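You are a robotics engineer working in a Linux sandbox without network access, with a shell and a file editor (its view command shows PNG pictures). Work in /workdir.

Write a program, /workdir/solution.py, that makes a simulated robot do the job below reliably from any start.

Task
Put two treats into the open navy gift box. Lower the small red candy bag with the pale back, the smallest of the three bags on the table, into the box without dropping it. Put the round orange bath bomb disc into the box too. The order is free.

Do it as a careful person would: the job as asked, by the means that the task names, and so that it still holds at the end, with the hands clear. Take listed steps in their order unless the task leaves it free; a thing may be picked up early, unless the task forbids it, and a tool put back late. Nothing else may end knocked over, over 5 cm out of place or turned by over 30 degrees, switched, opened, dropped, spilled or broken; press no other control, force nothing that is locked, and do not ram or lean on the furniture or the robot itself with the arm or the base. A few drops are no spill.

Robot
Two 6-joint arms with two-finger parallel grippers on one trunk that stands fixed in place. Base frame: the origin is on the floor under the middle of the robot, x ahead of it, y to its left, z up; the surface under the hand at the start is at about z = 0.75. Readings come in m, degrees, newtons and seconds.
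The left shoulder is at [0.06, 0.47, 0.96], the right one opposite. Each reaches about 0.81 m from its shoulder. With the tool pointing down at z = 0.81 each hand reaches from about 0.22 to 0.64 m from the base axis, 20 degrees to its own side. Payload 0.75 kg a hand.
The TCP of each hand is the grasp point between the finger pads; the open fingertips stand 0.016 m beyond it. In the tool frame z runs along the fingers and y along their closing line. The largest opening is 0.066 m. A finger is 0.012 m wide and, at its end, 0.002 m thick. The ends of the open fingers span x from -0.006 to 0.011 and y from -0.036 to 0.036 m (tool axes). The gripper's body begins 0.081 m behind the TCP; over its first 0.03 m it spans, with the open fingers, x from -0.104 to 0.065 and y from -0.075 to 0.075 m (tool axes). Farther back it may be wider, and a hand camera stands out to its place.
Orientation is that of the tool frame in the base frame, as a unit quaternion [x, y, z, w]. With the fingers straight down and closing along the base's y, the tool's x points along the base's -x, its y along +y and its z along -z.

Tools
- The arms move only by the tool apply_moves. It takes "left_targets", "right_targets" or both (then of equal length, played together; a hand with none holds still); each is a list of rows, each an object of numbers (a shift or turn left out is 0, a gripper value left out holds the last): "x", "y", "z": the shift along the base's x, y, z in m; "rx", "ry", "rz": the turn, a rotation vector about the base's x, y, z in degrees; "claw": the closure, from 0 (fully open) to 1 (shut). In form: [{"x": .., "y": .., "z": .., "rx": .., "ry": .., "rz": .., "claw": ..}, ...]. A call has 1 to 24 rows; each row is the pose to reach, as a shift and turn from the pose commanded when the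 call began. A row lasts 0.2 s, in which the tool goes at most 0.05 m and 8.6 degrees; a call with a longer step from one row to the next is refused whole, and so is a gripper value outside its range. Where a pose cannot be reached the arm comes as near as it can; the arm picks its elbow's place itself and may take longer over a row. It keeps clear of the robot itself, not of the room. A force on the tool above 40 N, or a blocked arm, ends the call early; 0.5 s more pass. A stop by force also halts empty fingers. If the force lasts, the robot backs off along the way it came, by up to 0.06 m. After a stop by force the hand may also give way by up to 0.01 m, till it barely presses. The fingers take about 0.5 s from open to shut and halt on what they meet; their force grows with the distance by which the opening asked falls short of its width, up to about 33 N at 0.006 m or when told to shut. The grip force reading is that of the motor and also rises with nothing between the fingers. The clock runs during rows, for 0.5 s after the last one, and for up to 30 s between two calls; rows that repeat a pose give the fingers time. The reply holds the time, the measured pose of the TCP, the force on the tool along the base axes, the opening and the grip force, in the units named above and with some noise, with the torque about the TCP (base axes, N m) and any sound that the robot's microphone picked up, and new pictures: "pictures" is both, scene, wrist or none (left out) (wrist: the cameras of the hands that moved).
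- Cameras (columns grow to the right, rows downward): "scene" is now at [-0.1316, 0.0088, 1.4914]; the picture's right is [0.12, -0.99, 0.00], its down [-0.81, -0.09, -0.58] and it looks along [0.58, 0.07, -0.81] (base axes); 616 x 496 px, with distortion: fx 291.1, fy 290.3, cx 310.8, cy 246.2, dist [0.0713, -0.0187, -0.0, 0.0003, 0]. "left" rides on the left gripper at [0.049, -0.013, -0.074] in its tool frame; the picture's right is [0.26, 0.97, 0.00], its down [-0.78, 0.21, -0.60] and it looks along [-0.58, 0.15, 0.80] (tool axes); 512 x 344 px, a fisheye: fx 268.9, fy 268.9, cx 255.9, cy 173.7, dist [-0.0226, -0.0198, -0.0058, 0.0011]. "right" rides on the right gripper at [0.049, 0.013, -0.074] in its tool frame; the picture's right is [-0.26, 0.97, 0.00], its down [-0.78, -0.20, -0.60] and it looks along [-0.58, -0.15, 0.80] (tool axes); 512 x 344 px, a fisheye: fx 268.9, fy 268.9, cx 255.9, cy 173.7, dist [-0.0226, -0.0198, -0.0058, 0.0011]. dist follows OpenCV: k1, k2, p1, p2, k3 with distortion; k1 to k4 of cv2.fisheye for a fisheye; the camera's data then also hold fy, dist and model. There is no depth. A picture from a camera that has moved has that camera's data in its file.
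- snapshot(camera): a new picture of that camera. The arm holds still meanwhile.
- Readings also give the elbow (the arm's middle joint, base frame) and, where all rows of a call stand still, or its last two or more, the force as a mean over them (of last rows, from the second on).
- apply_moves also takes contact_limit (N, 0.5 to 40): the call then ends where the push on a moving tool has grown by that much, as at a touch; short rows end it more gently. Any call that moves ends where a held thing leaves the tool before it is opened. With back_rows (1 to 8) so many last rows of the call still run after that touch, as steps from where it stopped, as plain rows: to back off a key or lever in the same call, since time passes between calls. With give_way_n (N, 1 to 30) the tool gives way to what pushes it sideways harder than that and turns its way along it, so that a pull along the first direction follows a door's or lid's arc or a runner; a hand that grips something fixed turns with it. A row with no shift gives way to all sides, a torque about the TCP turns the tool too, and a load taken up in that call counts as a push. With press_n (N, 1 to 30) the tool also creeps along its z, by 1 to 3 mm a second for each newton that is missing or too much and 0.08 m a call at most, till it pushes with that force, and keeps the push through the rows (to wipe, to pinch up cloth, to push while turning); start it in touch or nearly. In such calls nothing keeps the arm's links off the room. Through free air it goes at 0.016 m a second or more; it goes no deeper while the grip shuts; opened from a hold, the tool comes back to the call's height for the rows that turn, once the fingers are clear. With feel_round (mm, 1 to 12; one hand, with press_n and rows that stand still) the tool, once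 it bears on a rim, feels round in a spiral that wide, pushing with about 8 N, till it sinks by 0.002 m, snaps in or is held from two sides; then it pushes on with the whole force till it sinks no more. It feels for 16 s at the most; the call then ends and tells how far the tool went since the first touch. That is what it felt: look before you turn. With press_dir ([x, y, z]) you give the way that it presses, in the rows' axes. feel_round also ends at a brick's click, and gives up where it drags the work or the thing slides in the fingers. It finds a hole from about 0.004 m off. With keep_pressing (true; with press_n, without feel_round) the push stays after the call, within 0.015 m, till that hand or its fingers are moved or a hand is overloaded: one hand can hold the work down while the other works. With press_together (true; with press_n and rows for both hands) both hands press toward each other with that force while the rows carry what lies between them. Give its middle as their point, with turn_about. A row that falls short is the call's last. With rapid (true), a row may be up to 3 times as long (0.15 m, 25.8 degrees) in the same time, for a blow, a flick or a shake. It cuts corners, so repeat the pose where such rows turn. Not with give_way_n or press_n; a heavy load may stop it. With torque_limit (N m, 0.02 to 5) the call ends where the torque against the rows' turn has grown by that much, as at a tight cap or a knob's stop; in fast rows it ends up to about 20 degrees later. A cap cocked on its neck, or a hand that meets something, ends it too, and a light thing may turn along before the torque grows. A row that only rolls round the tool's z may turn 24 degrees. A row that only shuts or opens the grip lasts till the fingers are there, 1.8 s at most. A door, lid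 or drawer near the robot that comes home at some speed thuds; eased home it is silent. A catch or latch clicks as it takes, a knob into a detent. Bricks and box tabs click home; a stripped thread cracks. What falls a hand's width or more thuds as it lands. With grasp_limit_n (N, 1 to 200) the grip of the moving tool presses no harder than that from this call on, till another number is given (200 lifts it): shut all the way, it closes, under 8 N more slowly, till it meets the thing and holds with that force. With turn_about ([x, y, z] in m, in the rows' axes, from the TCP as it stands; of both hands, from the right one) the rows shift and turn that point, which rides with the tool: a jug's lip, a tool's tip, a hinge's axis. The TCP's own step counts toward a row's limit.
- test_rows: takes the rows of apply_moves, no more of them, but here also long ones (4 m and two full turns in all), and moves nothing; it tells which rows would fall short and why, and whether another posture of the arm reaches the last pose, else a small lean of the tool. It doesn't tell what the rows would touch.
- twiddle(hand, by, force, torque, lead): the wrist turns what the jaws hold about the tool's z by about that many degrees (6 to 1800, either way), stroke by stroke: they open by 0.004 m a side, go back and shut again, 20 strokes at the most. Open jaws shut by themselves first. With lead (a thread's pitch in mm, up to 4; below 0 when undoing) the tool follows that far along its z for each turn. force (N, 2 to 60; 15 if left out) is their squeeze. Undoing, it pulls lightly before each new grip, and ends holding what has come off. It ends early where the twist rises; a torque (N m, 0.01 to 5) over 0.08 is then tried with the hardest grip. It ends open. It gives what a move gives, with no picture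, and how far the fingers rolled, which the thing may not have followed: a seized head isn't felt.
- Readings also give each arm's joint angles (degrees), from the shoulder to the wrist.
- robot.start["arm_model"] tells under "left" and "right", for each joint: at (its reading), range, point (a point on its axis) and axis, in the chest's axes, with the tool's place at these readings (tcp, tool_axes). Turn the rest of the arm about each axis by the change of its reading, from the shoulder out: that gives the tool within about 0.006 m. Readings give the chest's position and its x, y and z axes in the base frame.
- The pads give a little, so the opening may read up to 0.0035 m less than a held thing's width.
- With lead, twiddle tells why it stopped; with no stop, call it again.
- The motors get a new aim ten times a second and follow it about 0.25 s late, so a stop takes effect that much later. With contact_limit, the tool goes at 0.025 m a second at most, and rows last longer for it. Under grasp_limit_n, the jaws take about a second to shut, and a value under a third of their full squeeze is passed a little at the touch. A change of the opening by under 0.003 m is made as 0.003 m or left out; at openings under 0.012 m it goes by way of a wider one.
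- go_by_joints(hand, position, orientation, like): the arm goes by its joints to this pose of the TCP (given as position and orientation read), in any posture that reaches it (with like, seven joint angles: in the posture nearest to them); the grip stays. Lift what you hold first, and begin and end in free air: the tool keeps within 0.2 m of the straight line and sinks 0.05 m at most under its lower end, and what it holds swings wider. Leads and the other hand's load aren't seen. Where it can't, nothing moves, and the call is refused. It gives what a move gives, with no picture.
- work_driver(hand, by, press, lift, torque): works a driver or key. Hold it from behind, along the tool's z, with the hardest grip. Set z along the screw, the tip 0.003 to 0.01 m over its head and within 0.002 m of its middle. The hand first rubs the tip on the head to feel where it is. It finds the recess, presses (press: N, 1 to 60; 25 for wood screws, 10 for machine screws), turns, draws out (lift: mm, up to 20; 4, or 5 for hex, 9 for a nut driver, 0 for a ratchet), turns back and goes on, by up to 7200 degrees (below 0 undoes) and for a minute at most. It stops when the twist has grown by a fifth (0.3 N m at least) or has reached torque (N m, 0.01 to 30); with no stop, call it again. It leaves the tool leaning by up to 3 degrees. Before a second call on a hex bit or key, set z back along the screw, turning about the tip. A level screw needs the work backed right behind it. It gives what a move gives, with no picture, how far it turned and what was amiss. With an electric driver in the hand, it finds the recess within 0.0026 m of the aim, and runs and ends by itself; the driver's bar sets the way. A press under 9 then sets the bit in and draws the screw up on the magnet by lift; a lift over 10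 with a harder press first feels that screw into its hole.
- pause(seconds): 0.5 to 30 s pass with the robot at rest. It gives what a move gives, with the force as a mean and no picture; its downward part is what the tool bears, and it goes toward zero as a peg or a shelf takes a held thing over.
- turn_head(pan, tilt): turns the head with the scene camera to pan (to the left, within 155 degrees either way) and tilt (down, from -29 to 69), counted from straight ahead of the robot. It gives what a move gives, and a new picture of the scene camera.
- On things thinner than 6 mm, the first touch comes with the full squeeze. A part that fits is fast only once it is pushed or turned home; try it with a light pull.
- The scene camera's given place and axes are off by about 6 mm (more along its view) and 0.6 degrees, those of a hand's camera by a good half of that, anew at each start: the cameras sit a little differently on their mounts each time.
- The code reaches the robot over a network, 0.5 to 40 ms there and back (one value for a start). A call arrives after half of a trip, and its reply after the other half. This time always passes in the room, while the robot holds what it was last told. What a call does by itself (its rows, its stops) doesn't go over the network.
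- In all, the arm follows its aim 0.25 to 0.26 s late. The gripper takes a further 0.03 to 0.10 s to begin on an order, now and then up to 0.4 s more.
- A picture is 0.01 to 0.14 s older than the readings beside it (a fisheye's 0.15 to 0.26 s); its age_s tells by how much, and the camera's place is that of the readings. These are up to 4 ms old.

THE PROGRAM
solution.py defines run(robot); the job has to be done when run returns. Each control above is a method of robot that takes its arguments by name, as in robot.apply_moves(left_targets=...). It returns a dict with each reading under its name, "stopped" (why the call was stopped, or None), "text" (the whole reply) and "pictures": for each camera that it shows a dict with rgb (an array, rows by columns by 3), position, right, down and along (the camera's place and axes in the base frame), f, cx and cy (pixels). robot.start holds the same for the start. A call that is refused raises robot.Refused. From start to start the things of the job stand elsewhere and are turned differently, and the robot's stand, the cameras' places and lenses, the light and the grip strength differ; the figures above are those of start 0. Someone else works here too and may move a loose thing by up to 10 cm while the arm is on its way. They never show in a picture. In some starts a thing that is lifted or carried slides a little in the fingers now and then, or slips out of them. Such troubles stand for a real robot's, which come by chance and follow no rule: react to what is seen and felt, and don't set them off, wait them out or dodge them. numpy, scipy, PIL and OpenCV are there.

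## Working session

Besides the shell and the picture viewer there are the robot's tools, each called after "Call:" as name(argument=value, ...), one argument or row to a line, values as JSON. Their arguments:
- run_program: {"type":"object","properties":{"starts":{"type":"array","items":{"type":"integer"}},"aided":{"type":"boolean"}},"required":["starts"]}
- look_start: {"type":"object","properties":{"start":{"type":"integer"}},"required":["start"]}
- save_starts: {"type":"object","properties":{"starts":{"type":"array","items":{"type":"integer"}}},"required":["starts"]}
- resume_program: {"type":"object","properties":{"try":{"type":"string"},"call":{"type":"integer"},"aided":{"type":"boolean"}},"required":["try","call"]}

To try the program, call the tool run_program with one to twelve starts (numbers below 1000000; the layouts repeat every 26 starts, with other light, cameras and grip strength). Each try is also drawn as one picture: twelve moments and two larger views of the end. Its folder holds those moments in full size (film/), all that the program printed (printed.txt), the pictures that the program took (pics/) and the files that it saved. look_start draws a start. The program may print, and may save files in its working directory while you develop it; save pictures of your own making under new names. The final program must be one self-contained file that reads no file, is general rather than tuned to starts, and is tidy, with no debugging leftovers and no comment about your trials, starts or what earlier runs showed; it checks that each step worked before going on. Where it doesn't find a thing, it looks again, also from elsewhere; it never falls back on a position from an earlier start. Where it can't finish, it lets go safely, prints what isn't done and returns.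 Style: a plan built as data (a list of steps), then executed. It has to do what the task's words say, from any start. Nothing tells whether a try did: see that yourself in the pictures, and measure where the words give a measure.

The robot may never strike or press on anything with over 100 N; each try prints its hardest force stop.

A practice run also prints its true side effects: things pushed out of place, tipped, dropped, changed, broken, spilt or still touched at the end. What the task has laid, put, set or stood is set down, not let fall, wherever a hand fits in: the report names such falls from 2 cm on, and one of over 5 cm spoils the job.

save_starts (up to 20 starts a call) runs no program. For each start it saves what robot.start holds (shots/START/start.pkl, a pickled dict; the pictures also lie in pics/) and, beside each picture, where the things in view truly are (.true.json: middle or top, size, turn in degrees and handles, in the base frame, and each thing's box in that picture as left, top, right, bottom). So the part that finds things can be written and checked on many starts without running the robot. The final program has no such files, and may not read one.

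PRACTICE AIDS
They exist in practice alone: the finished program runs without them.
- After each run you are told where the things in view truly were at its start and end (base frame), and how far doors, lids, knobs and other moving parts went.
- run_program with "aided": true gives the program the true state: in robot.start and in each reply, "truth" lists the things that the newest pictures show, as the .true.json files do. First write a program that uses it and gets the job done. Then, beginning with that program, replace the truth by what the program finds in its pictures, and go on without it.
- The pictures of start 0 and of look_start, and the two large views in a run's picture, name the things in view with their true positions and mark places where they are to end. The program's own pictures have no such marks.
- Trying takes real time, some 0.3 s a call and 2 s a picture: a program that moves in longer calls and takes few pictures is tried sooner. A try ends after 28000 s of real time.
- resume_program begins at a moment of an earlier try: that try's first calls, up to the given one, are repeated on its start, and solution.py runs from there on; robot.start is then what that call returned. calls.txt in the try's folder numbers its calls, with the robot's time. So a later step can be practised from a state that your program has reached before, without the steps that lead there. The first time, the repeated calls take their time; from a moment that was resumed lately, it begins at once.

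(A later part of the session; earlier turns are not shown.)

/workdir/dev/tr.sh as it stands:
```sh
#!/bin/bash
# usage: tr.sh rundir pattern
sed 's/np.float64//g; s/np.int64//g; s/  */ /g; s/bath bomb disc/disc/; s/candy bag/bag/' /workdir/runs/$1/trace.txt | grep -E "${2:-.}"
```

Call:
run_program(
  starts=[26,27,28,29,30,31,32,33,34,35,36,37],
  aided=true,
)

```text
start 26: the program ran to its end; ended at 170 s after 99 calls; force stops 0; side effects: bath bomb disc was let fall 4 cm into its place; picture: runs/015_start26/film.png
truly, at the start (base frame, m): candy bag middle [0.384, 0.299, 0.835], turned 25.0 degrees; navy gift box middle [0.494, 0.051, 0.816], turned 102.0 degrees; bath bomb disc middle [0.368, -0.259, 0.773], turned -93.0 degrees; black bath bomb box middle [0.602, 0.065, 0.804], turned 101.0 degrees
truly, at the end (base frame, m): candy bag middle [0.441, 0.041, 0.846], turned 98.0 degrees; navy gift box middle [0.489, 0.05, 0.816], turned 100.0 degrees; bath bomb disc middle [0.506, 0.015, 0.762], turned -78.0 degrees; boo stamp middle [0.335, -0.56, 0.786], turned 100.0 degrees; treat tub middle [0.375, 0.605, 0.785], turned 90.0 degrees; ink pad lid middle [0.312, -0.46, 0.753], turned to 180.0 degrees (shut 0.0, open 180.0); ink pad middle [0.384, -0.46, 0.757], turned 90.0 degrees; pumpkin lamp middle [0.375, -0.7, 0.824], turned 90.0 degrees; pouch of crispy chocolates middle [0.55, 0.465, 0.845], turned 78.0 degrees; candy jar lid middle [0.55, 0.65, 0.862], turned 90.0 degrees; wooden gift tag middle [0.445, -0.565, 0.752], turned 84.0 degrees; candy corn plush toy middle [0.695, -0.539, 0.843]; candy jar middle [0.55, 0.65, 0.807], turned 90.0 degrees
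truly, parts that move: ink pad lid turns from 0 (shut) to 180 (open) degrees: 180 at the start, 180 to 180 on the way, 180 at the end; bath bomb box flap turns from 0 (shut) to 150 (open) degrees: 0 at the start, 0 to 0 on the way, 0 at the end
The bath bomb disc is in the box.
NOT DONE: the candy bag is not in the box.

start 27: the program ran to its end; ended at 120 s after 80 calls; force stops 0; side effects: none; picture: runs/015_start27/film.png
truly, at the start (base frame, m): candy bag middle [0.405, 0.277, 0.835], turned -15.0 degrees; navy gift box middle [0.389, -0.016, 0.816], turned 102.0 degrees; bath bomb disc middle [0.329, -0.201, 0.773], turned -133.0 degrees; black bath bomb box middle [0.497, -0.002, 0.804], turned 101.0 degrees; bath bomb box flap middle [0.472, 0.122, 0.803], turned to 0.0 degrees (shut 0.0, open 150.0); ink pad lid middle [0.312, -0.46, 0.753], turned to 180.0 degrees (shut 0.0, open 180.0); ink pad middle [0.384, -0.46, 0.757], turned 90.0 degrees
truly, at the end (base frame, m): candy bag middle [0.366, -0.02, 0.839], turned -79.0 degrees; navy gift box middle [0.389, -0.016, 0.816], turned 102.0 degrees; boo stamp middle [0.335, -0.56, 0.786], turned 100.0 degrees; treat tub middle [0.375, 0.605, 0.785], turned 90.0 degrees; ink pad lid middle [0.312, -0.46, 0.753], turned to 180.0 degrees (shut 0.0, open 180.0); ink pad middle [0.384, -0.46, 0.757], turned 90.0 degrees; pumpkin lamp middle [0.375, -0.7, 0.824], turned 90.0 degrees; pouch of crispy chocolates middle [0.55, 0.465, 0.845], turned 78.0 degrees; candy jar lid middle [0.55, 0.65, 0.862], turned 90.0 degrees; wooden gift tag middle [0.445, -0.565, 0.752], turned 84.0 degrees; candy corn plush toy middle [0.695, -0.54, 0.843]; candy jar middle [0.55, 0.65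, 0.807], turned 90.0 degrees
truly, parts that move: bath bomb box flap turns from 0 (shut) to 150 (open) degrees: 0 at the start, 0 to 0 on the way, 0 at the end; ink pad lid turns from 0 (shut) to 180 (open) degrees: 180 at the start, 180 to 180 on the way, 180 at the end
The bath bomb disc is in the box.
The candy bag is in the box.

start 28: the program ran to its end; ended at 143 s after 85 calls; force stops 0; side effects: none; picture: runs/015_start28/film.png
truly, at the start (base frame, m): candy bag middle [0.355, 0.274, 0.835], turned -98.0 degrees; navy gift box middle [0.438, 0.034, 0.816], turned 102.0 degrees; bath bomb disc middle [0.34, -0.264, 0.773], turned 95.0 degrees; bath bomb box flap middle [0.52, 0.172, 0.803], turned to 0.0 degrees (shut 0.0, open 150.0); black bath bomb box middle [0.545, 0.048, 0.804], turned 101.0 degrees
truly, at the end (base frame, m): candy bag middle [0.468, 0.043, 0.839], turned -80.0 degrees; navy gift box middle [0.438, 0.034, 0.816], turned 101.0 degrees; boo stamp middle [0.385, -0.51, 0.786], turned 100.0 degrees; pumpkin lamp middle [0.425, -0.65, 0.824], turned 90.0 degrees; ink pad lid middle [0.362, -0.41, 0.753], turned to 180.0 degrees (shut 0.0, open 180.0); treat tub middle [0.425, 0.655, 0.785], turned 90.0 degrees; ink pad middle [0.434, -0.41, 0.757], turned 90.0 degrees; pouch of crispy chocolates middle [0.6, 0.515, 0.845], turned 78.0 degrees; wooden gift tag middle [0.495, -0.515, 0.752], turned 84.0 degrees; candy jar lid middle [0.6, 0.7, 0.862], turned 90.0 degrees
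truly, parts that move: bath bomb box flap turns from 0 (shut) to 150 (open) degrees: 0 at the start, 0 to 0 on the way, 0 at the end; ink pad lid turns from 0 (shut) to 180 (open) degrees: 180 at the start, 180 to 180 on the way, 180 at the end
Setback: the bath bomb disc is not where it was seen
The bath bomb disc is in the box.
The candy bag is in the box.

start 29: the program ran to its end; ended at 166 s after 93 calls; force stops 0; side effects: none; picture: runs/015_start29/film.png
truly, at the start (base frame, m): candy bag middle [0.315, 0.177, 0.835], turned -130.0 degrees; navy gift box middle [0.464, 0.026, 0.816], turned 102.0 degrees; bath bomb disc middle [0.484, -0.218, 0.773], turned -98.0 degrees; bath bomb box flap middle [0.577, 0.147, 0.803], turned to 0.0 degrees (shut 0.0, open 150.0); black bath bomb box middle [0.602, 0.023, 0.804], turned 101.0 degrees; pouch of crispy chocolates middle [0.55, 0.415, 0.845], turned 78.0 degrees
truly, at the end (base frame, m): candy bag middle [0.481, 0.034, 0.839], turned -74.0 degrees; navy gift box middle [0.452, 0.023, 0.816], turned 102.0 degrees; treat tub middle [0.375, 0.555, 0.785], turned 90.0 degrees; boo stamp middle [0.335, -0.61, 0.786], turned 100.0 degrees; ink pad lid middle [0.312, -0.51, 0.753], turned to 180.0 degrees (shut 0.0, open 180.0); ink pad middle [0.384, -0.51, 0.757], turned 90.0 degrees; candy jar lid middle [0.55, 0.6, 0.862], turned 90.0 degrees; pouch of crispy chocolates middle [0.55, 0.415, 0.845], turned 78.0 degrees; pumpkin lamp middle [0.375, -0.75, 0.824], turned 90.0 degrees; wooden gift tag middle [0.445, -0.615, 0.752], turned 84.0 degrees; candy jar middle [0.55, 0.6, 0.807], turned 90.0 degrees; kitchen scale middle [0.415, 0.725, 0.759], turned 90.0 degrees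; candy corn plush toy middle [0.695, -0.589, 0.843]
truly, parts that move: bath bomb box flap turns from 0 (shut) to 150 (open) degrees: 0 at the start, 0 to 0 on the way, 0 at the end; ink pad lid turns from 0 (shut) to 180 (open) degrees: 180 at the start, 180 to 180 on the way, 180 at the end
Setback: the bath bomb disc is not where it was seen
Setback: the bath bomb disc is not where it was seen
The bath bomb disc is in the box.
The candy bag is in the box.

start 30: the program ran to its end; ended at 170 s after 99 calls; force stops 0; side effects: none; picture: runs/015_start30/film.png
truly, at the start (base frame, m): candy bag middle [0.332, 0.296, 0.835], turned 49.0 degrees; navy gift box middle [0.464, 0.085, 0.816], turned 102.0 degrees; bath bomb disc middle [0.448, -0.139, 0.773], turned -157.0 degrees; bath bomb box flap middle [0.577, 0.206, 0.803], turned to 0.0 degrees (shut 0.0, open 150.0); pouch of crispy chocolates middle [0.55, 0.465, 0.845], turned 78.0 degrees; black bath bomb box middle [0.602, 0.082, 0.804], turned 101.0 degrees; pouch of peanut butter cups middle [0.694, 0.375, 0.847], turned 68.0 degrees
truly, at the end (base frame, m): candy bag middle [0.442, 0.081, 0.839], turned 104.0 degrees; navy gift box middle [0.464, 0.085, 0.816], turned 102.0 degrees; boo stamp middle [0.335, -0.56, 0.786], turned 100.0 degrees; treat tub middle [0.375, 0.605, 0.785], turned 90.0 degrees; ink pad lid middle [0.312, -0.46, 0.753], turned to 180.0 degrees (shut 0.0, open 180.0); ink pad middle [0.384, -0.46, 0.757], turned 90.0 degrees; pumpkin lamp middle [0.375, -0.7, 0.824], turned 90.0 degrees; pouch of crispy chocolates middle [0.55, 0.465, 0.845], turned 78.0 degrees; candy jar lid middle [0.55, 0.65, 0.862], turned 90.0 degrees;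 wooden gift tag middle [0.445, -0.565, 0.752], turned 84.0 degrees; candy corn plush toy middle [0.695, -0.539, 0.843]; candy jar middle [0.55, 0.65, 0.807], turned 90.0 degrees
truly, parts that move: bath bomb box flap turns from 0 (shut) to 150 (open) degrees: 0 at the start, 0 to 0 on the way, 0 at the end; ink pad lid turns from 0 (shut) to 180 (open) degrees: 180 at the start, 180 to 180 on the way, 180 at the end
The bath bomb disc is in the box.
The candy bag is in the box.

start 31: the program ran to its end; ended at 196 s after 108 calls; force stops 0; side effects: none; picture: runs/015_start31/film.png
truly, at the start (base frame, m): candy bag middle [0.513, 0.367, 0.835], turned 21.0 degrees; navy gift box middle [0.494, 0.085, 0.816], turned 102.0 degrees; bath bomb disc middle [0.495, -0.178, 0.773], turned -89.0 degrees; bath bomb box flap middle [0.577, 0.223, 0.803], turned to 0.0 degrees (shut 0.0, open 150.0); black bath bomb box middle [0.602, 0.099, 0.804], turned 101.0 degrees
truly, at the end (base frame, m): candy bag middle [0.474, 0.081, 0.839], turned 105.0 degrees; navy gift box middle [0.493, 0.085, 0.816], turned 102.0 degrees; boo stamp middle [0.335, -0.51, 0.786], turned 100.0 degrees; pumpkin lamp middle [0.375, -0.65, 0.824], turned 90.0 degrees; ink pad lid middle [0.312, -0.41, 0.753], turned to 180.0 degrees (shut 0.0, open 180.0); treat tub middle [0.375, 0.655, 0.785], turned 90.0 degrees; ink pad middle [0.384, -0.41, 0.757], turned 90.0 degrees; pouch of crispy chocolates middle [0.543, 0.517, 0.843]; wooden gift tag middle [0.445, -0.515, 0.752], turned 84.0 degrees; candy jar lid middle [0.55, 0.7, 0.862], turned 90.0 degrees; candy corn plush toy middle [0.666, -0.51, 0.862], turned 87.0 degrees
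truly, parts that move: bath bomb box flap turns from 0 (shut) to 150 (open) degrees: 0 at the start, 0 to 0 on the way, 0 at the end; ink pad lid turns from 0 (shut) to 180 (open) degrees: 180 at the start, 180 to 180 on the way, 180 at the end; pumpkin lamp button slides from 0 (shut) to 2 (open) mm: -0 at the start, -0 to -0 on the way, -0 at the end
Setback: the bath bomb disc is not where it was seen
The bath bomb disc is in the box.
The candy bag is in the box.

start 32: the program ran to its end; ended at 118 s after 75 calls; force stops 0; side effects: none; picture: runs/015_start32/film.png
truly, at the start (base frame, m): candy bag middle [0.356, 0.423, 0.835], turned -112.0 degrees; navy gift box middle [0.464, 0.192, 0.816], turned 102.0 degrees; bath bomb disc middle [0.524, -0.055, 0.773], turned 14.0 degrees; boo stamp middle [0.335, -0.51, 0.786], turned 100.0 degrees; candy corn plush toy middle [0.695, -0.49, 0.843]; ink pad middle [0.384, -0.41, 0.757], turned 90.0 degrees; pumpkin lamp middle [0.375, -0.65, 0.824], turned 90.0 degrees; wooden gift tag middle [0.445, -0.515, 0.752], turned 84.0 degrees; ink pad lid middle [0.312, -0.41, 0.753], turned to 180.0 degrees (shut 0.0, open 180.0); boo basket middle [0.635, -0.46, 0.846], turned 93.0 degrees; bath bomb box flap middle [0.577, 0.314, 0.803], turned to 0.0 degrees (shut 0.0, open 150.0); pouch of crispy chocolates middle [0.55, 0.515, 0.845], turned 78.0 degrees; black bath bomb box middle [0.602, 0.19, 0.804], turned 101.0 degrees
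truly, at the end (base frame, m): candy bag middle [0.439, 0.19, 0.839], turned -80.0 degrees; navy gift box middle [0.464, 0.192, 0.816], turned 102.0 degrees; boo stamp middle [0.335, -0.51, 0.786], turned 100.0 degrees; pumpkin lamp middle [0.375, -0.65, 0.824], turned 90.0 degrees; ink pad lid middle [0.312, -0.41, 0.753], turned to 180.0 degrees (shut 0.0, open 180.0); treat tub middle [0.375, 0.655, 0.785], turned 90.0 degrees; ink pad middle [0.384, -0.41, 0.757], turned 90.0 degrees; pouch of crispy chocolates middle [0.55, 0.515, 0.845], turned 78.0 degrees; wooden gift tag middle [0.445, -0.515, 0.752], turned 84.0 degrees; candy jar lid middle [0.55, 0.7, 0.862], turned 90.0 degrees; candy corn plush toy middle [0.695, -0.49, 0.843]
truly, parts that move: ink pad lid turns from 0 (shut) to 180 (open) degrees: 180 at the start, 180 to 180 on the way, 180 at the end; bath bomb box flap turns from 0 (shut) to 150 (open) degrees: 0 at the start, 0 to 0 on the way, 0 at the end
The bath bomb disc is in the box.
The candy bag is in the box.

start 33: the program ran to its end; ended at 204 s after 120 calls; force stops 0; side effects: none; picture: runs/015_start33/film.png
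truly, at the start (base frame, m): candy bag middle [0.495, 0.263, 0.835], turned -136.0 degrees; navy gift box middle [0.494, -0.061, 0.816], turned 102.0 degrees; bath bomb disc middle [0.381, -0.207, 0.773], turned -108.0 degrees; candy jar lid middle [0.55, 0.65, 0.862], turned 90.0 degrees; treat tub middle [0.375, 0.605, 0.785], turned 90.0 degrees; kitchen scale middle [0.415, 0.775, 0.759], turned 90.0 degrees; candy jar middle [0.55, 0.65, 0.807], turned 90.0 degrees; kitchen scale tare button middle [0.501, 0.83, 0.769], slid to -0.0 (shut 0.0, open 0.002); black bath bomb box middle [0.602, -0.047, 0.804], turned 101.0 degrees; pouch of crispy chocolates middle [0.55, 0.465, 0.845], turned 78.0 degrees; bath bomb box flap middle [0.577, 0.077, 0.803], turned to 0.0 degrees (shut 0.0, open 150.0)
truly, at the end (base frame, m): candy bag middle [0.475, -0.068, 0.839], turned 103.0 degrees; navy gift box middle [0.494, -0.061, 0.816], turned 102.0 degrees; bath bomb disc middle [0.542, -0.089, 0.777], turned 101.0 degrees; boo stamp middle [0.335, -0.56, 0.786], turned 100.0 degrees; treat tub middle [0.375, 0.605, 0.785], turned 90.0 degrees; ink pad lid middle [0.312, -0.46, 0.753], turned to 180.0 degrees (shut 0.0, open 180.0); ink pad middle [0.384, -0.46, 0.757], turned 90.0 degrees; pumpkin lamp middle [0.375, -0.7, 0.824], turned 90.0 degrees; pouch of crispy chocolates middle [0.55, 0.465, 0.845], turned 78.0 degrees; candy jar lid middle [0.55, 0.65, 0.862], turned 90.0 degrees; wooden gift tag middle [0.445, -0.565, 0.752], turned 84.0 degrees; candy corn plush toy middle [0.695, -0.54, 0.843]; candy jar middle [0.55, 0.65, 0.807], turned 90.0 degrees
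truly, parts that move: kitchen scale tare button slides from 0 (shut) to 2 (open) mm: -0 at the start, -0 to -0 on the way, -0 at the end; bath bomb box flap turns from 0 (shut) to 150 (open) degrees: 0 at the start, 0 to 0 on the way, 0 at the end; ink pad lid turns from 0 (shut) to 180 (open) degrees: 180 at the start, 180 to 180 on the way, 180 at the end
The bath bomb disc is in the box.
The candy bag is in the box.

start 34: the program ran to its end; ended at 120 s after 77 calls; force stops 0; side effects: none; picture: runs/015_start34/film.png
truly, at the start (base frame, m): candy bag middle [0.344, 0.231, 0.835], turned 98.0 degrees; navy gift box middle [0.423, -0.016, 0.816], turned 102.0 degrees; bath bomb disc middle [0.343, -0.213, 0.773], turned -79.0 degrees; bath bomb box flap middle [0.506, 0.122, 0.803], turned to 0.0 degrees (shut 0.0, open 150.0); black bath bomb box middle [0.531, -0.002, 0.804], turned 101.0 degrees
truly, at the end (base frame, m): candy bag middle [0.397, 0.015, 0.839], turned 99.0 degrees; navy gift box middle [0.417, -0.001, 0.816], turned 98.0 degrees; boo stamp middle [0.335, -0.56, 0.786], turned 100.0 degrees; treat tub middle [0.375, 0.605, 0.785], turned 90.0 degrees; ink pad lid middle [0.312, -0.46, 0.753], turned to 180.0 degrees (shut 0.0, open 180.0); ink pad middle [0.384, -0.46, 0.757], turned 90.0 degrees; pumpkin lamp middle [0.375, -0.7, 0.824], turned 90.0 degrees; pouch of crispy chocolates middle [0.55, 0.465, 0.845], turned 78.0 degrees; candy jar lid middle [0.55, 0.65, 0.862], turned 90.0 degrees; wooden gift tag middle [0.445, -0.565, 0.752], turned 84.0 degrees; candy corn plush toy middle [0.695, -0.54, 0.843]; candy jar middle [0.55, 0.65, 0.807], turned 90.0 degrees
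truly, parts that move: bath bomb box flap turns from 0 (shut) to 150 (open) degrees: 0 at the start, 0 to 0 on the way, 0 at the end; ink pad lid turns from 0 (shut) to 180 (open) degrees: 180 at the start, 180 to 180 on the way, 180 at the end
The bath bomb disc is in the box.
The candy bag is in the box.

start 35: the program ran to its end; ended at 132 s after 79 calls; force stops 0; side effects: none; picture: runs/015_start35/film.png
truly, at the start (base frame, m): candy bag middle [0.359, 0.191, 0.835], turned 111.0 degrees; navy gift box middle [0.522, -0.066, 0.816], turned 102.0 degrees; bath bomb disc middle [0.302, -0.251, 0.773], turned 143.0 degrees; bath bomb box flap middle [0.605, 0.072, 0.803], turned to 0.0 degrees (shut 0.0, open 150.0)
truly, at the end (base frame, m): candy bag middle [0.494, -0.079, 0.839], turned 104.0 degrees; navy gift box middle [0.522, -0.066, 0.816], turned 102.0 degrees; treat tub middle [0.375, 0.555, 0.785], turned 90.0 degrees; boo stamp middle [0.335, -0.61, 0.786], turned 100.0 degrees; ink pad lid middle [0.312, -0.51, 0.753], turned to 180.0 degrees (shut 0.0, open 180.0); ink pad middle [0.384, -0.51, 0.757], turned 90.0 degrees; candy jar lid middle [0.55, 0.6, 0.862], turned 90.0 degrees; pouch of crispy chocolates middle [0.55, 0.415, 0.845], turned 78.0 degrees; pumpkin lamp middle [0.375, -0.75, 0.824], turned 90.0 degrees; wooden gift tag middle [0.445, -0.615, 0.752], turned 84.0 degrees; candy jar middle [0.55, 0.6, 0.807], turned 90.0 degrees; kitchen scale middle [0.415, 0.725, 0.759], turned 90.0 degrees; candy corn plush toy middle [0.695, -0.589, 0.843]
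truly, parts that move: bath bomb box flap turns from 0 (shut) to 150 (open) degrees: 0 at the start, 0 to 0 on the way, 0 at the end; ink pad lid turns from 0 (shut) to 180 (open) degrees: 180 at the start, 180 to 180 on the way, 180 at the end
The bath bomb disc is in the box.
The candy bag is in the box.

start 36: the program ran to its end; ended at 181 s after 103 calls; force stops 0; side effects: bath bomb disc was let fall 2 cm into its place; picture: runs/015_start36/film.png
truly, at the start (base frame, m): candy bag middle [0.421, 0.318, 0.835], turned 145.0 degrees; navy gift box middle [0.606, 0.034, 0.816], turned 102.0 degrees; bath bomb disc middle [0.43, -0.218, 0.773], turned -132.0 degrees
truly, at the end (base frame, m): candy bag middle [0.645, 0.041, 0.839], turned 102.0 degrees; navy gift box middle [0.604, 0.034, 0.816], turned 102.0 degrees; boo stamp middle [0.385, -0.51, 0.786], turned 100.0 degrees; pumpkin lamp middle [0.425, -0.65, 0.824], turned 90.0 degrees; ink pad lid middle [0.362, -0.41, 0.753], turned to 180.0 degrees (shut 0.0, open 180.0); treat tub middle [0.425, 0.655, 0.785], turned 90.0 degrees; ink pad middle [0.434, -0.41, 0.757], turned 90.0 degrees; pouch of crispy chocolates middle [0.6, 0.515, 0.845], turned 78.0 degrees; wooden gift tag middle [0.495, -0.515, 0.752], turned 84.0 degrees; candy jar lid middle [0.6, 0.7, 0.862], turned 90.0 degrees
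truly, parts that move: ink pad lid turns from 0 (shut) to 180 (open) degrees: 180 at the start, 180 to 180 on the way, 180 at the end; bath bomb box flap turns from 0 (shut) to 150 (open) degrees: 0 at the start, 0 to 0 on the way, 0 at the end; pumpkin lamp button slides from 0 (shut) to 2 (open) mm: -0 at the start, -0 to -0 on the way, -0 at the end
The bath bomb disc is in the box.
The candy bag is in the box.

start 37: the program ran to its end; ended at 165 s after 96 calls; force stops 0; side effects: bath bomb disc was let fall 3 cm into its place; picture: runs/015_start37/film.png
truly, at the start (base frame, m): candy bag middle [0.467, 0.234, 0.835], turned -2.0 degrees; navy gift box middle [0.464, 0.1, 0.816], turned 102.0 degrees; bath bomb disc middle [0.532, -0.126, 0.773], turned -153.0 degrees; bath bomb box flap middle [0.577, 0.221, 0.803], turned to 0.0 degrees (shut 0.0, open 150.0); black bath bomb box middle [0.602, 0.097, 0.804], turned 101.0 degrees
truly, at the end (base frame, m): candy bag middle [0.443, 0.099, 0.839], turned -78.0 degrees; navy gift box middle [0.463, 0.102, 0.816], turned 101.0 degrees; bath bomb disc middle [0.495, 0.085, 0.777], turned -85.0 degrees; boo stamp middle [0.335, -0.56, 0.786], turned 100.0 degrees; treat tub middle [0.375, 0.605, 0.785], turned 90.0 degrees; ink pad lid middle [0.312, -0.46, 0.753], turned to 180.0 degrees (shut 0.0, open 180.0); ink pad middle [0.384, -0.46, 0.757], turned 90.0 degrees; pumpkin lamp middle [0.375, -0.7, 0.824], turned 90.0 degrees; pouch of crispy chocolates middle [0.55, 0.465, 0.845], turned 78.0 degrees; candy jar lid middle [0.55, 0.65, 0.862], turned 90.0 degrees; wooden gift tag middle [0.445, -0.565, 0.752], turned 84.0 degrees; candy corn plush toy middle [0.695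, -0.54, 0.843]; candy jar middle [0.55, 0.65, 0.807], turned 90.0 degrees
truly, parts that move: bath bomb box flap turns from 0 (shut) to 150 (open) degrees: 0 at the start, 0 to 0 on the way, 0 at the end; ink pad lid turns from 0 (shut) to 180 (open) degrees: 180 at the start, 180 to 180 on the way, 180 at the end
The bath bomb disc is in the box.
The candy bag is in the box.
```

```bash
cd /workdir; dev/tr.sh 015_start26 | cut -c1-170; for s in 28 29 31; do echo == $s; dev/tr.sh 015_start$s | grep -B3 -A5 TROUBLE | grep -v candidates | cut -c1-150; done
```

```text
 13.7 #5 candidates gift 0.0 1.18 486 39 ; -0.34 673 109
 13.7 #5 candidates candy 0.135 1.10 375 280 ; 0.88 336 258
 13.7 #5 candidates bath 0.0225 1.17 361 -264 ; 0.57 573 -385
 13.7 #5 candidates bath 0.008 0.98 372 -270 ; 0.97 370 -269
 13.7 #5 survey gift at 486 39 816 err -8 -12 0 yaw -1 tilt 0/0 | candy at 375 280 835 err -9 -19 0 yaw 4 tilt 0/0 | bath at 361 -264 772 err -7 -5 -1 yaw 5 tilt 0/0
 13.7 #5 best_route bath right direct True cost 30 lean 10 tip 0 open 0.066 g 7 way right 30
 34.4 #8 adjust bath c 0.64 d 5 5 -3 at 366 -259 769 err -2 0 -4 yaw 1 tilt 0/0 warm 0.19
 35.7 #10 adjust bath c 0.71 d 4 0 -5 at 369 -259 767 err 1 0 -6 yaw 0 tilt 0/0 warm 0.32
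 35.7 #10 approach r 366 -270 828 F 2 0 7 w 0.066
 40.7 #14 grip r 373 -262 788 F -4 -2 4 w 0.015 | held at 373 -259 773 err 1 0 -1 yaw 1 tilt 1/1 foot 0.75
 42.0 #15 lift r 371 -267 822 F -1 1 -12 w 0.015 | held at 372 -264 806 err 1 1 -1 yaw 1 tilt 0/1 foot 0.784
 42.0 #15 renew_way cost 43 179 -2 0 / -38 23 17 / 7 0
 48.0 #20 adjust bath c 0.64 d 1 -1 -2 at 504 -24 974 err 3 0 0 yaw 1 tilt 33/32 warm 0.90
 48.0 #20 adjust gift c 0.75 d 3 9 -1 at 489 48 815 err -5 -3 -1 yaw 0 tilt 0/0
 48.0 #20 renew_way cost 52 180 -4 -3 / -39 22 19 / 7 0
 51.0 #23 adjust bath c 0.73 d 0 0 -1 at 476 6 933 err 3 -3 -4 yaw 1 tilt 12/13 warm 0.90
 51.0 #23 adjust gift c 0.41 d 2 1 -1 at 492 48 815 err -2 -3 -1 yaw 1 tilt 0/0
 51.0 #23 line_up r 473 3 950 F -22 -24 -7 w 0.015 | held at 476 6 933 err 3 -3 -4 yaw 1 tilt 12/13 foot 0.909
 52.7 #24 advance e 2 0 4 Fz 5 w 0.015
 53.6 #25 advance e -3 1 -3 Fz -1 w 0.015
 54.5 #26 advance e -1 -3 -2 Fz 5 w 0.015
 55.4 #27 advance e -1 2 2 Fz 1 w 0.015
 56.3 #28 advance e 3 -2 2 Fz 2 w 0.015
 57.2 #29 advance e -3 1 -1 Fz 1 w 0.015
 58.1 #30 advance e 1 -3 3 Fz 2 w 0.015
 58.8 #31 lower_into_box r 479 6 817 F 7 4 8 w 0.015 | held at 480 7 800 err 2 -3 -4 yaw 1 tilt 6/6 foot 0.778
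 68.3 #41 disc_in_box 0.008 1.35 at 502 12 758 err -3 -4 -4 yaw 16 tilt 0/90
 75.6 #44 candidates candy 0.135 1.10 376 280 ; 0.88 336 258
 75.6 #44 survey gift at 482 38 816 err -7 -12 0 yaw -1 tilt 0/0 | bath at 490 1 758 err -15 -15 -4 yaw 13 tilt 0/90 | candy at 376 280 835 err -8 -19 0 yaw 4 tilt 0/0
 75.6 #44 best_route candy left direct True cost 84 lean 10 tip 0 open 0.066 g 8 way left 84
 85.9 #46 adjust candy c 0.75 d 6 24 6 at 381 305 841 err -3 6 6 yaw -1 tilt 0/0 warm 0.88
 87.0 #48 adjust candy c 0.65 d 6 7 -7 at 387 312 828 err 3 13 -7 yaw 1 tilt 0/0 warm 0.87
 87.8 #50 adjust candy c 0.66 d 5 2 -11 at 392 314 824 err 8 15 -11 yaw 0 tilt 0/0 warm 0.87
 87.8 #50 approach l 396 318 946 F 2 -2 6 w 0.066
 93.0 #54 grip l 392 314 882 F 0 2 6 w 0.0173 | held at 391 314 835 err 9 9 0 yaw -3 tilt 0/1 foot 0.749
 94.4 #55 lift l 398 318 916 F 0 -2 -13 w 0.0167 | held at 397 318 869 err 9 7 1 yaw -4 tilt 1/3 foot 0.78
 94.4 #55 renew_way cost 86 0 -6 5 / -6 32 0 / 0 15
101.8 #58 adjust candy c 0.44 d -13 -15 -2 at 416 36 1012 err -20 -10 2 yaw -3 tilt 5/4 warm 0.04
101.8 #58 renew_way cost 80 0 -6 5 / -6 33 0 / 0 0
104.1 #60 adjust candy c 0.42 d 0 -4 1 at 439 31 987 err -21 -13 3 yaw -3 tilt 6/5 warm 0.04
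104.1 #60 line_up l 448 54 1034 F 21 -22 5 w 0.016 | held at 439 31 987 err -21 -13 3 yaw -3 tilt 6/5 foot 0.894
105.5 #61 advance e 0 0 1 Fz 4 w 0.016
106.5 #62 advance e 0 1 3 Fz 4 w 0.016
107.6 #63 advance e -2 0 8 Fz 6 w 0.016
108.9 #64 advance e -2 1 0 Fz 4 w 0.016
109.8 #65 advance e -1 1 -1 Fz 5 w 0.016
110.7 #66 advance e 1 1 1 Fz 5 w 0.016
111.6 #67 advance e 1 -3 9 Fz 14 w 0.016
112.3 #68 lower_into_box l 450 54 901 F 6 -7 22 w 0.016 | held at 443 30 855 err -21 -12 3 yaw -3 tilt 10/6 foot 0.762
128.0 #80 bag_in_box False 0.15
128.0 #80 candidates candy 0.135 0.46 641 514 ; 0.34 564 425
134.0 #83 candidates candy 0.135 0.28 552 403 ; 0.28 323 -605
134.0 #83 candidates candy 0.135 0.47 637 512 ; 0.45 620 500
151.9 #91 candidates candy 0.135 0.28 688 538 ; 0.28 627 487
151.9 #91 candidates candy 0.135 0.32 679 498 ; 0.23 576 444
151.9 #91 candidates candy 0.135 0.20 567 401 ; 0.11 587 422
169.8 #99 candidates candy 0.135 0.42 359 -410 ; 0.26 344 -579
169.8 #99 candidates candy 0.135 0.26 671 -404 ; 0.17 611 -331
169.8 #99 candidates candy 0.135 0.26 361 -340 ; 0.06 544 -536
169.8 #99 survey gift at 482 38 816 err -7 -12 0 yaw -1 tilt 0/0 | bath at 490 1 758 err -16 -14 -4 yaw 12 tilt 0/90
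== 28
 13.6 #5 survey gift at 449 50 816 err 11 16 0 yaw 1 tilt 0/0 | candy at 363 286 835 err 8 12 0 yaw -1 tilt 0/0 | bath at 356 -253 772 err 16 11 -1 ya
 13.6 #5 best_route bath right direct True cost 26 lean 0 tip 0 open 0.066 g 7 way right 26
 29.6 #8 adjust bath c 0.48 d -15 -6 -2 at 341 -260 771 err 1 4 -2 yaw -2 tilt 0/0 warm 0.01
 29.6 #8 TROUBLE the disc is not where it was seen
 31.2 #9 recover empty
 37.5 #12 survey gift at 449 50 816 err 11 16 0 yaw 1 tilt 0/0 | candy at 362 285 835 err 7 11 0 yaw -1 tilt 0/0 | bath at 355 -253 772 err 15 11 -1 y
== 29
 13.3 #5 survey gift at 461 31 816 err -3 5 0 yaw 3 tilt 0/0 | candy at 312 176 835 err -3 -1 0 yaw -4 tilt 0/0 | bath at 487 -218 772 err 3 0 -1 yaw 
 13.3 #5 best_route bath right direct True cost 19 lean 0 tip 0 open 0.066 g 5 way right 19
 26.7 #8 adjust bath c 0.50 d -3 -3 1 at 484 -221 774 err 0 -3 1 yaw -5 tilt 0/0 warm 0.04
 26.7 #8 TROUBLE the disc is not where it was seen
 28.5 #9 recover empty
 34.9 #12 survey gift at 461 31 816 err -3 5 0 yaw 3 tilt 0/0 | candy at 312 176 835 err -3 -1 0 yaw -4 tilt 0/0 | bath at 500 -222 758 err 16 -4 -15 
 34.9 #12 best_route bath right direct True cost 15 lean 0 tip 0 open 0.066 g 4 way right 15
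 47.7 #15 adjust bath c 0.19 d -7 -4 0 at 493 -226 758 err 9 -8 -15 yaw -68 tilt 0/0 warm 0.23
 47.7 #15 TROUBLE the disc is not where it was seen
 49.5 #16 recover empty
 56.0 #19 survey gift at 461 31 816 err -3 5 0 yaw 3 tilt 0/0 | candy at 312 176 835 err -3 -1 0 yaw -4 tilt 0/0 | bath at 486 -218 772 err 2 0 -1 yaw
== 31
 61.3 #27 survey gift at 487 79 816 err -7 -6 0 yaw 0 tilt 0/0 | candy at 508 362 835 err -5 -5 0 yaw 8 tilt 0/0 | bath at 324 -30 772 err -3 -5 -1 ya
 61.3 #27 best_route bath left direct True cost 4 lean 0 tip 0 open 0.066 g 2 way left 4
 77.8 #30 adjust bath c 0.66 d 7 9 0 at 332 -21 772 err 5 4 -1 yaw -2 tilt 0/0 warm 0.09
 77.8 #30 TROUBLE the disc is not where it was seen
 79.5 #31 recover empty
 87.7 #34 survey gift at 487 79 816 err -7 -6 0 yaw 0 tilt 0/0 | candy at 509 363 835 err -4 -4 0 yaw 9 tilt 0/0 | bath at 324 -30 772 err -3 -5 -1 ya
```

View /workdir/runs/015_start26/film.png

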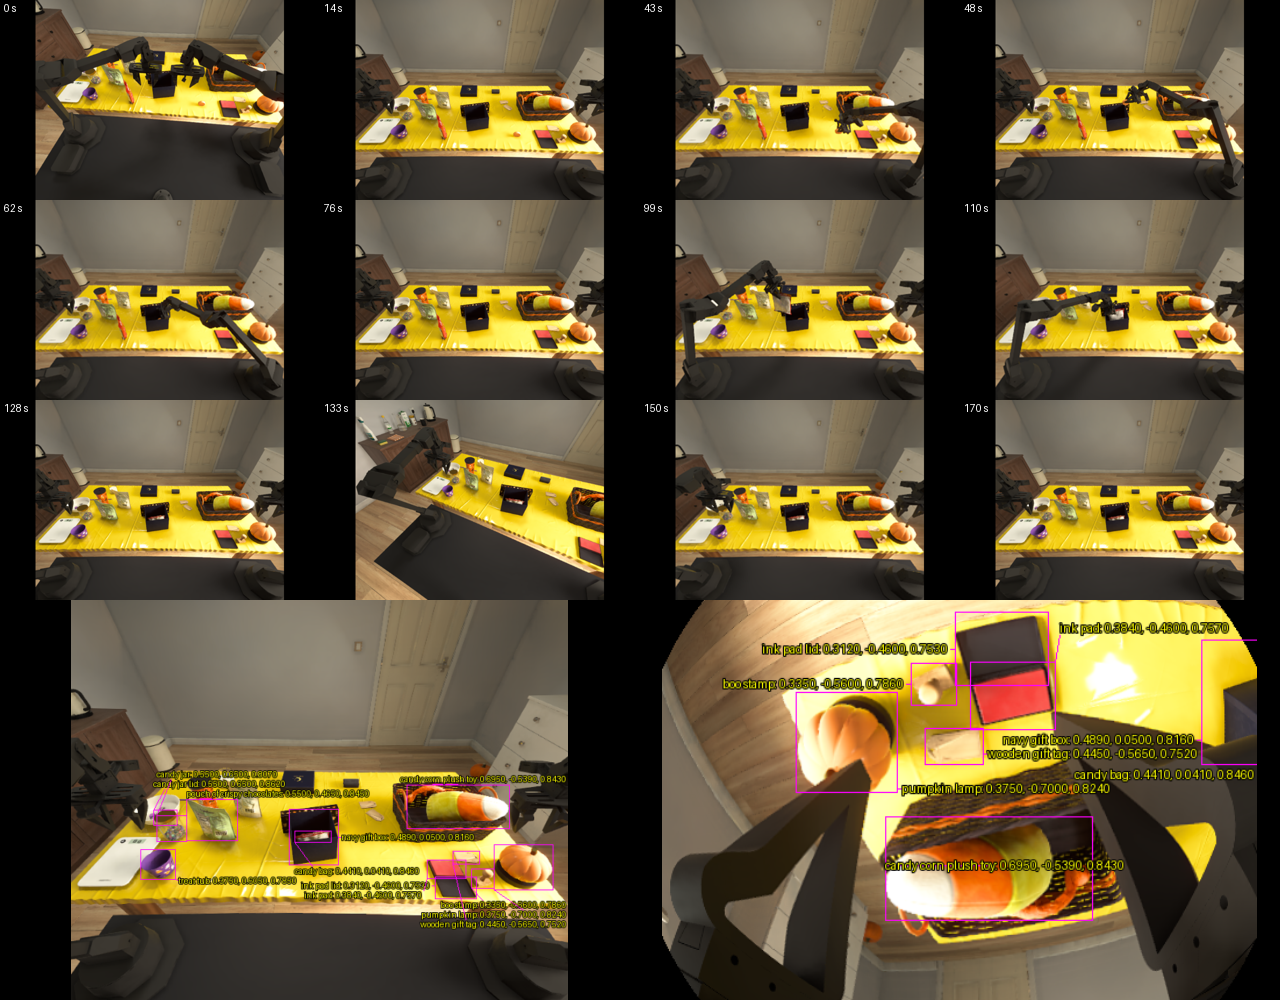

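```bash
cd /workdir; for s in 27 28 29 30 31 32 33 34 35 36 37; do echo == $s; dev/tr.sh 015_start$s 'best_route|lower_into|_in_box|box_has|line_up|renew' | awk '/renew_way/{r=$0;next} /line_up/{print r;next} {print}' | sed 's/^ *[0-9.]* #[0-9]* //; s/best_route/R/; s/lower_into_box/L/; s/ w 0.0[0-9]*//; s/ tip 0 open 0.066//' | cut -c1-130; done
```

```text
== 27
R bath right direct True cost 5 lean 0 g 8 way right 5
renew_way cost 7 180 -13 0 / -23 -36 1 / 0 0
L r 424 -26 794 F -15 -16 6 | held at 429 -30 778 err 2 1 -5 yaw 1 tilt 13/14 foot 0.757
disc_in_box 0.0225 1.38 at 432 -33 772 err 0 -3 -5 yaw 0 tilt 0/0
R candy left direct True cost 7 lean -25 g 10 way left 7
renew_way cost 8 180 1 1 / -1 28 0 / 3 0
L l 377 -41 898 F 8 -9 19 | held at 379 -20 848 err 12 1 8 yaw 1 tilt 3/2 foot 0.753
bag_in_box True 0.64
== 28
R bath right direct True cost 26 lean 0 g 7 way right 26
R bath right direct True cost 26 lean 0 g 7 way right 26
renew_way cost 16 89 -4 -20 / 40 25 0 / 6 0
L r 404 79 799 F -3 -1 13 | held at 404 84 784 err 5 5 5 yaw -2 tilt 21/17 foot 0.754
disc_in_box 0.0225 0.84 at 397 100 772 err 1 17 -5 yaw -1 tilt 0/0
R candy left direct True cost 13 lean 30 g 10 way left 13
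renew_way cost 9 0 0 0 / 0 -34 0 / 0 0
L l 474 39 890 F 10 -5 11 | held at 487 56 841 err 16 13 2 yaw 4 tilt 1/2 foot 0.753
bag_in_box True 0.44
== 29
R bath right direct True cost 19 lean 0 g 5 way right 19
R bath right direct True cost 15 lean 0 g 4 way right 15
R bath right direct True cost 18 lean 0 g 4 way right 18
renew_way cost 15 89 -4 -20 / 40 25 0 / 6 0
L r 428 57 798 F -7 -8 14 | held at 429 61 783 err 7 -2 4 yaw -4 tilt 21/20 foot 0.753
disc_in_box 0.008 0.93 at 417 43 758 err -4 5 -4 yaw 89 tilt 0/90
R candy left direct True cost 10 lean -30 g 9 way left 10
renew_way cost 8 180 0 0 / -1 -28 0 / 3 0
L l 482 25 896 F 1 2 12 | held at 480 35 843 err 4 3 3 yaw -1 tilt 1/3 foot 0.754
bag_in_box True 0.63
== 30
R bath right direct False cost 30 lean 0.0 g 0 way left 4
R bath left direct True cost 4 lean 0 g 4 way left 4
renew_way cost 9 0 -12 0 / 26 -36 3 / 0 0
L l 496 115 796 F 1 -3 10 | held at 502 115 787 err 4 -1 3 yaw 2 tilt 13/13 foot 0.759
disc_in_box 0.0225 1.34 at 509 122 772 err 5 4 -5 yaw 1 tilt 0/0
R candy left direct True cost 7 lean 15 g 9 way left 7
renew_way cost 5 0 0 0 / 0 26 0 / 0 0
L l 441 91 886 F -1 4 11 | held at 439 73 842 err -7 -9 3 yaw -1 tilt 1/2 foot 0.754
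bag_in_box True 0.55
== 31
R bath right direct False cost 28 lean 0.0 g 0 way left 4
R bath left direct True cost 4 lean 0 g 2 way left 4
R bath left direct True cost 4 lean 0 g 2 way left 4
renew_way cost 5 0 -12 0 / 25 -36 0 / 0 0
L l 516 128 798 F -14 15 6 | held at 521 122 782 err 1 1 0 yaw -3 tilt 12/11 foot 0.757
disc_in_box 0.0225 1.36 at 531 136 772 err 6 13 -5 yaw -2 tilt 0/0
R candy left direct True cost 7 lean 20 g 7 way left 7
renew_way cost 5 0 0 0 / 0 27 0 / 0 0
L l 467 89 880 F -14 11 6 | held at 460 73 840 err -15 -8 1 yaw -4 tilt 0/1 foot 0.754
bag_in_box True 0.62
== 32
R bath left direct True cost 23 lean 25 tip 24 open 0.066 g 23 way left 23
renew_way cost 10 225 -34 12 / 6 -33 0 / 0 0
L l 496 206 787 F -1 4 9 | held at 494 204 780 err -7 0 -1 yaw 6 tilt 36/38 foot 0.747
disc_in_box 0.0225 1.33 at 501 207 772 err -4 -4 -8 yaw 2 tilt 0/33
R candy left direct True cost 6 lean 0 g 7 way left 6
renew_way cost 6 0 0 0 / 0 28 0 / 0 0
L l 439 179 888 F -1 2 14 | held at 427 181 841 err -9 -9 1 yaw 2 tilt 1/2 foot 0.754
bag_in_box True 0.73
== 33
R bath right direct True cost 5 lean -5 g 9 way right 5
renew_way cost 6 181 -13 -5 / -29 -36 0 / 5 3
L r 534 -87 799 F -18 -16 8 | held at 537 -88 783 err -1 5 -1 yaw 7 tilt 14/11 foot 0.757
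disc_in_box 0.0225 1.41 at 550 -89 772 err 8 0 -5 yaw 5 tilt 0/0
R candy left direct False cost 34 lean 0.0 g 0 way right 8
R candy right direct True cost 10 lean 15 g 7 way right 10
renew_way cost 8 180 -6 -1 / 1 20 0 / 4 3
L r 459 -64 891 F 4 2 4 | held at 443 -71 837 err -26 -2 -3 yaw -2 tilt 6/4 foot 0.754
bag_in_box True 0.55
== 34
R bath right direct True cost 5 lean 0 g 5 way right 5
renew_way cost 6 179 -13 0 / -31 -36 0 / 2 3
L r 461 -36 796 F -1 -3 10 | held at 464 -37 780 err -3 1 0 yaw 1 tilt 14/14 foot 0.756
disc_in_box 0.0225 1.40 at 470 -32 772 err -4 5 -5 yaw 2 tilt 0/0
R candy left direct True cost 8 lean -30 g 11 way left 8
renew_way cost 5 180 0 0 / 0 27 0 / 0 0
L l 401 -20 894 F -9 9 6 | held at 401 -23 838 err 4 -38 -1 yaw 4 tilt 0/0 foot 0.754
bag_in_box True 0.47
== 35
R bath right direct True cost 6 lean 0 g 5 way right 6
renew_way cost 10 180 -13 -7 / -26 -36 0 / 6 4
L r 556 -85 799 F 6 1 10 | held at 564 -82 782 err 4 1 3 yaw 0 tilt 16/14 foot 0.752
disc_in_box 0.008 1.17 at 536 -87 758 err 2 3 -4 yaw 20 tilt 0/90
R candy left direct True cost 51 lean 60 g 17 way left 51
renew_way cost 46 0 6 -2 / 3 43 0 / 2 0
L l 491 -81 887 F -11 11 6 | held at 482 -77 845 err -22 0 5 yaw -3 tilt 6/6 foot 0.753
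bag_in_box True 0.50
== 36
R bath right direct False cost 82 lean 0.0 g 0 way left 60
R bath left direct True cost 62 lean 10 g 3 way left 62
renew_way cost 90 1 -6 16 / 23 21 32 / 1 18
L l 582 50 830 F 7 -3 10 | held at 584 46 813 err 0 1 -1 yaw 6 tilt 18/17 foot 0.784
disc_in_box 0.0225 1.22 at 582 34 772 err -4 -6 -5 yaw 5 tilt 0/0
R candy left direct True cost 22 lean 60 g 17 way left 22
renew_way cost 18 1 -6 0 / -1 -37 0 / 6 0
L l 630 47 892 F -21 11 5 | held at 625 34 842 err -12 -5 2 yaw 1 tilt 6/5 foot 0.752
bag_in_box True 0.60
== 37
R bath right direct False cost 30 lean -5.0 g 1 way left 4
R bath left direct True cost 4 lean 0 g 5 way left 4
renew_way cost 6 180 -13 0 / -16 -36 0 / 0 0
L l 482 91 828 F 3 -3 24 | held at 485 93 813 err -3 10 2 yaw 1 tilt 14/18 foot 0.785
disc_in_box 0.0225 1.04 at 484 89 772 err -11 4 -5 yaw 2 tilt 0/0
R candy left direct True cost 8 lean -5 g 9 way left 8
renew_way cost 5 180 0 0 / 0 28 0 / 0 0
L l 444 98 897 F 6 -4 16 | held at 425 96 851 err -16 -2 12 yaw 0 tilt 2/1 foot 0.754
bag_in_box True 0.79
```

```bash
cd /workdir; dev/tr.sh 015_start34 | tail -22 | cut -c1-150;  echo; dev/tr.sh 015_start37 | sed -n '/bath left direct/,/disc_in_box/p' | cut -c1-150; echo; dev/tr.sh 015_start36 | sed -n '/bath left direct/,/disc_in_box/p' | cut -c1-150
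```

```text
 72.1 #43 survey gift at 427 -17 816 err 4 -1 0 yaw 0 tilt 0/0 | bath at 477 -35 772 err 3 2 -5 yaw 0 tilt 0/0 | candy at 338 225 835 err -6 -6 0 yaw 
 72.1 #43 best_route candy left direct True cost 8 lean -30 tip 0 open 0.066 g 11 way left 8
 80.6 #45 adjust candy c 0.47 d 14 -27 -4 at 352 198 831 err 8 -33 -4 yaw 5 tilt 0/0 warm 0.76
 82.1 #47 adjust candy c 0.38 d -1 -6 -4 at 351 192 831 err 7 -39 -4 yaw 6 tilt 0/0 warm 0.55
 82.1 #47 approach l 344 230 943 F -7 5 2 w 0.0659
 86.4 #51 grip l 351 194 890 F -9 6 0 w 0.0125 | held at 352 192 835 err 5 -38 0 yaw 6 tilt 0/1 foot 0.75
 87.8 #52 lift l 350 204 923 F 0 -3 -12 w 0.0122 | held at 350 202 868 err 3 -28 10 yaw 6 tilt 0/17 foot 0.757
 87.8 #52 renew_way cost 5 180 0 0 / 0 27 0 / 0 0
 94.1 #55 adjust candy c 0.14 d 5 -5 1 at 408 -33 1006 err 5 -35 11 yaw 2 tilt 3/18 warm 0.06
 94.1 #55 renew_way cost 5 180 0 0 / 0 27 0 / 0 0
 96.2 #57 adjust candy c 0.12 d -11 -8 -1 at 389 -26 983 err -14 -32 8 yaw 2 tilt 3/19 warm 0.06
 96.2 #57 line_up l 401 -18 1040 F 19 -23 5 w 0.0122 | held at 401 -21 984 err -2 -27 9 yaw 3 tilt 0/19 foot 0.873
 97.6 #58 advance e -2 -1 1 Fz 4 w 0.0122
 98.5 #59 advance e 1 3 1 Fz 3 w 0.0122
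 99.6 #60 advance e -4 1 0 Fz 3 w 0.0122
100.8 #61 advance e 1 1 12 Fz 4 w 0.0122
101.9 #62 advance e -2 -1 1 Fz 5 w 0.0122
102.8 #63 advance e -1 -2 6 Fz 6 w 0.0122
104.0 #64 advance e 0 0 -1 Fz 9 w 0.0122
104.7 #65 lower_into_box l 401 -20 894 F -9 9 6 w 0.0122 | held at 401 -23 838 err 4 -38 -1 yaw 4 tilt 0/0 foot 0.754
120.5 #77 bag_in_box True 0.47
120.5 #77 survey gift at 421 0 816 err 4 1 0 yaw 1 tilt 0/0 | bath at 469 -21 772 err 3 4 -5 yaw 1 tilt 0/0 | candy at 421 0 835 err 24 -15 -4 yaw 0 t

 62.6 #27 best_route bath left direct True cost 4 lean 0 tip 0 open 0.066 g 5 way left 4
 80.8 #30 adjust bath c 0.77 d 12 1 -2 at 307 -18 771 err -3 5 -2 yaw -2 tilt 0/0 warm 0.86
 82.2 #32 adjust bath c 0.82 d 4 2 0 at 312 -17 773 err 2 6 0 yaw -2 tilt 0/0 warm 0.94
 82.2 #32 approach l 311 -16 831 F 3 -6 6 w 0.066
 87.0 #36 grip l 312 -19 795 F -6 13 4 w 0.0151 | held at 312 -19 773 err 2 3 -1 yaw -2 tilt 0/0 foot 0.75
 88.3 #37 lift l 310 -17 822 F 0 1 -9 w 0.0151 | held at 310 -17 800 err 1 3 -2 yaw -2 tilt 1/1 foot 0.778
 88.3 #37 renew_way cost 4 180 -8 0 / -2 -30 0 / 0 0
 95.5 #42 adjust bath c 0.84 d -2 2 6 at 502 176 1004 err -4 7 1 yaw -2 tilt 9/14 warm 0.92
 95.5 #42 adjust gift c 1.03 d -9 6 0 at 439 109 815 err -25 9 -1 yaw -2 tilt 0/0
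 95.5 #42 renew_way cost 6 180 -13 0 / -16 -36 0 / 0 0
 98.5 #45 adjust bath c 0.89 d -1 0 1 at 472 100 925 err -5 9 2 yaw -1 tilt 13/18 warm 0.95
 98.5 #45 adjust gift c 0.30 d 4 -2 -2 at 443 108 814 err -21 8 -2 yaw -2 tilt 0/0
 98.5 #45 line_up l 470 98 939 F 4 -2 6 w 0.0151 | held at 472 100 925 err -5 9 2 yaw -1 tilt 13/18 foot 0.897
100.2 #46 advance e 1 1 -1 Fz -2 w 0.0151
101.1 #47 advance e 0 -2 0 Fz 6 w 0.0151
102.2 #48 advance e 0 3 -1 Fz 6 w 0.0151
103.3 #49 advance e -2 0 0 Fz 5 w 0.0151
104.3 #50 advance e 0 -2 5 Fz 12 w 0.0151
105.3 #51 advance e 3 -5 18 Fz 24 w 0.0151
105.3 #51 lower_into_box l 482 91 828 F 3 -3 24 w 0.0151 | held at 485 93 813 err -3 10 2 yaw 1 tilt 14/18 foot 0.785
113.3 #60 disc_in_box 0.0225 1.04 at 484 89 772 err -11 4 -5 yaw 2 tilt 0/0

 65.4 #28 best_route bath left direct True cost 62 lean 10 tip 0 open 0.066 g 3 way left 62
 82.0 #31 adjust bath c 0.71 d 4 -1 -4 at 395 -23 769 err -3 -2 -4 yaw 5 tilt 0/0 warm 0.45
 83.3 #33 adjust bath c 0.77 d 1 0 -4 at 396 -23 768 err -2 -2 -5 yaw 6 tilt 0/0 warm 0.68
 83.3 #33 approach l 393 -12 829 F -14 21 2 w 0.0659
 88.7 #37 grip l 395 -22 788 F -15 22 2 w 0.0151 | held at 395 -23 773 err -1 -2 0 yaw 6 tilt 0/0 foot 0.75
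 90.1 #38 lift l 394 -16 815 F -2 2 -9 w 0.0151 | held at 394 -18 800 err -1 -2 -1 yaw 7 tilt 1/1 foot 0.777
 90.1 #38 renew_way cost 72 0 -5 9 / 30 21 26 / 5 5
 96.2 #43 adjust bath c 0.60 d -1 0 -3 at 596 112 982 err 1 1 2 yaw 9 tilt 36/36 warm 0.69
 96.2 #43 adjust gift c 0.96 d 16 -6 -1 at 614 26 815 err 8 -8 -1 yaw 4 tilt 0/0
 96.2 #43 renew_way cost 90 1 -6 16 / 23 21 32 / 1 18
 99.5 #46 adjust bath c 0.57 d 1 0 0 at 571 53 926 err -2 0 0 yaw 7 tilt 18/17 warm 0.73
 99.5 #46 adjust gift c 0.49 d -5 3 1 at 608 28 816 err 2 -6 0 yaw 4 tilt 0/0
 99.5 #46 line_up l 569 57 942 F -27 20 -7 w 0.0151 | held at 571 53 926 err -2 0 0 yaw 7 tilt 18/17 foot 0.896
101.3 #47 advance e 1 2 -9 Fz 1 w 0.0151
102.1 #48 advance e -2 -2 1 Fz 2 w 0.0151
103.0 #49 advance e 3 1 13 Fz 5 w 0.0151
104.3 #50 advance e -1 -3 4 Fz -0 w 0.0151
105.2 #51 advance e 2 2 3 Fz 3 w 0.0151
106.2 #52 advance e -2 -2 -3 Fz 1 w 0.0151
107.0 #53 advance e 1 0 4 Fz 3 w 0.0151
107.7 #54 lower_into_box l 582 50 830 F 7 -3 10 w 0.0151 | held at 584 46 813 err 0 1 -1 yaw 6 tilt 18/17 foot 0.784
116.6 #64 disc_in_box 0.0225 1.22 at 582 34 772 err -4 -6 -5 yaw 5 tilt 0/0
```

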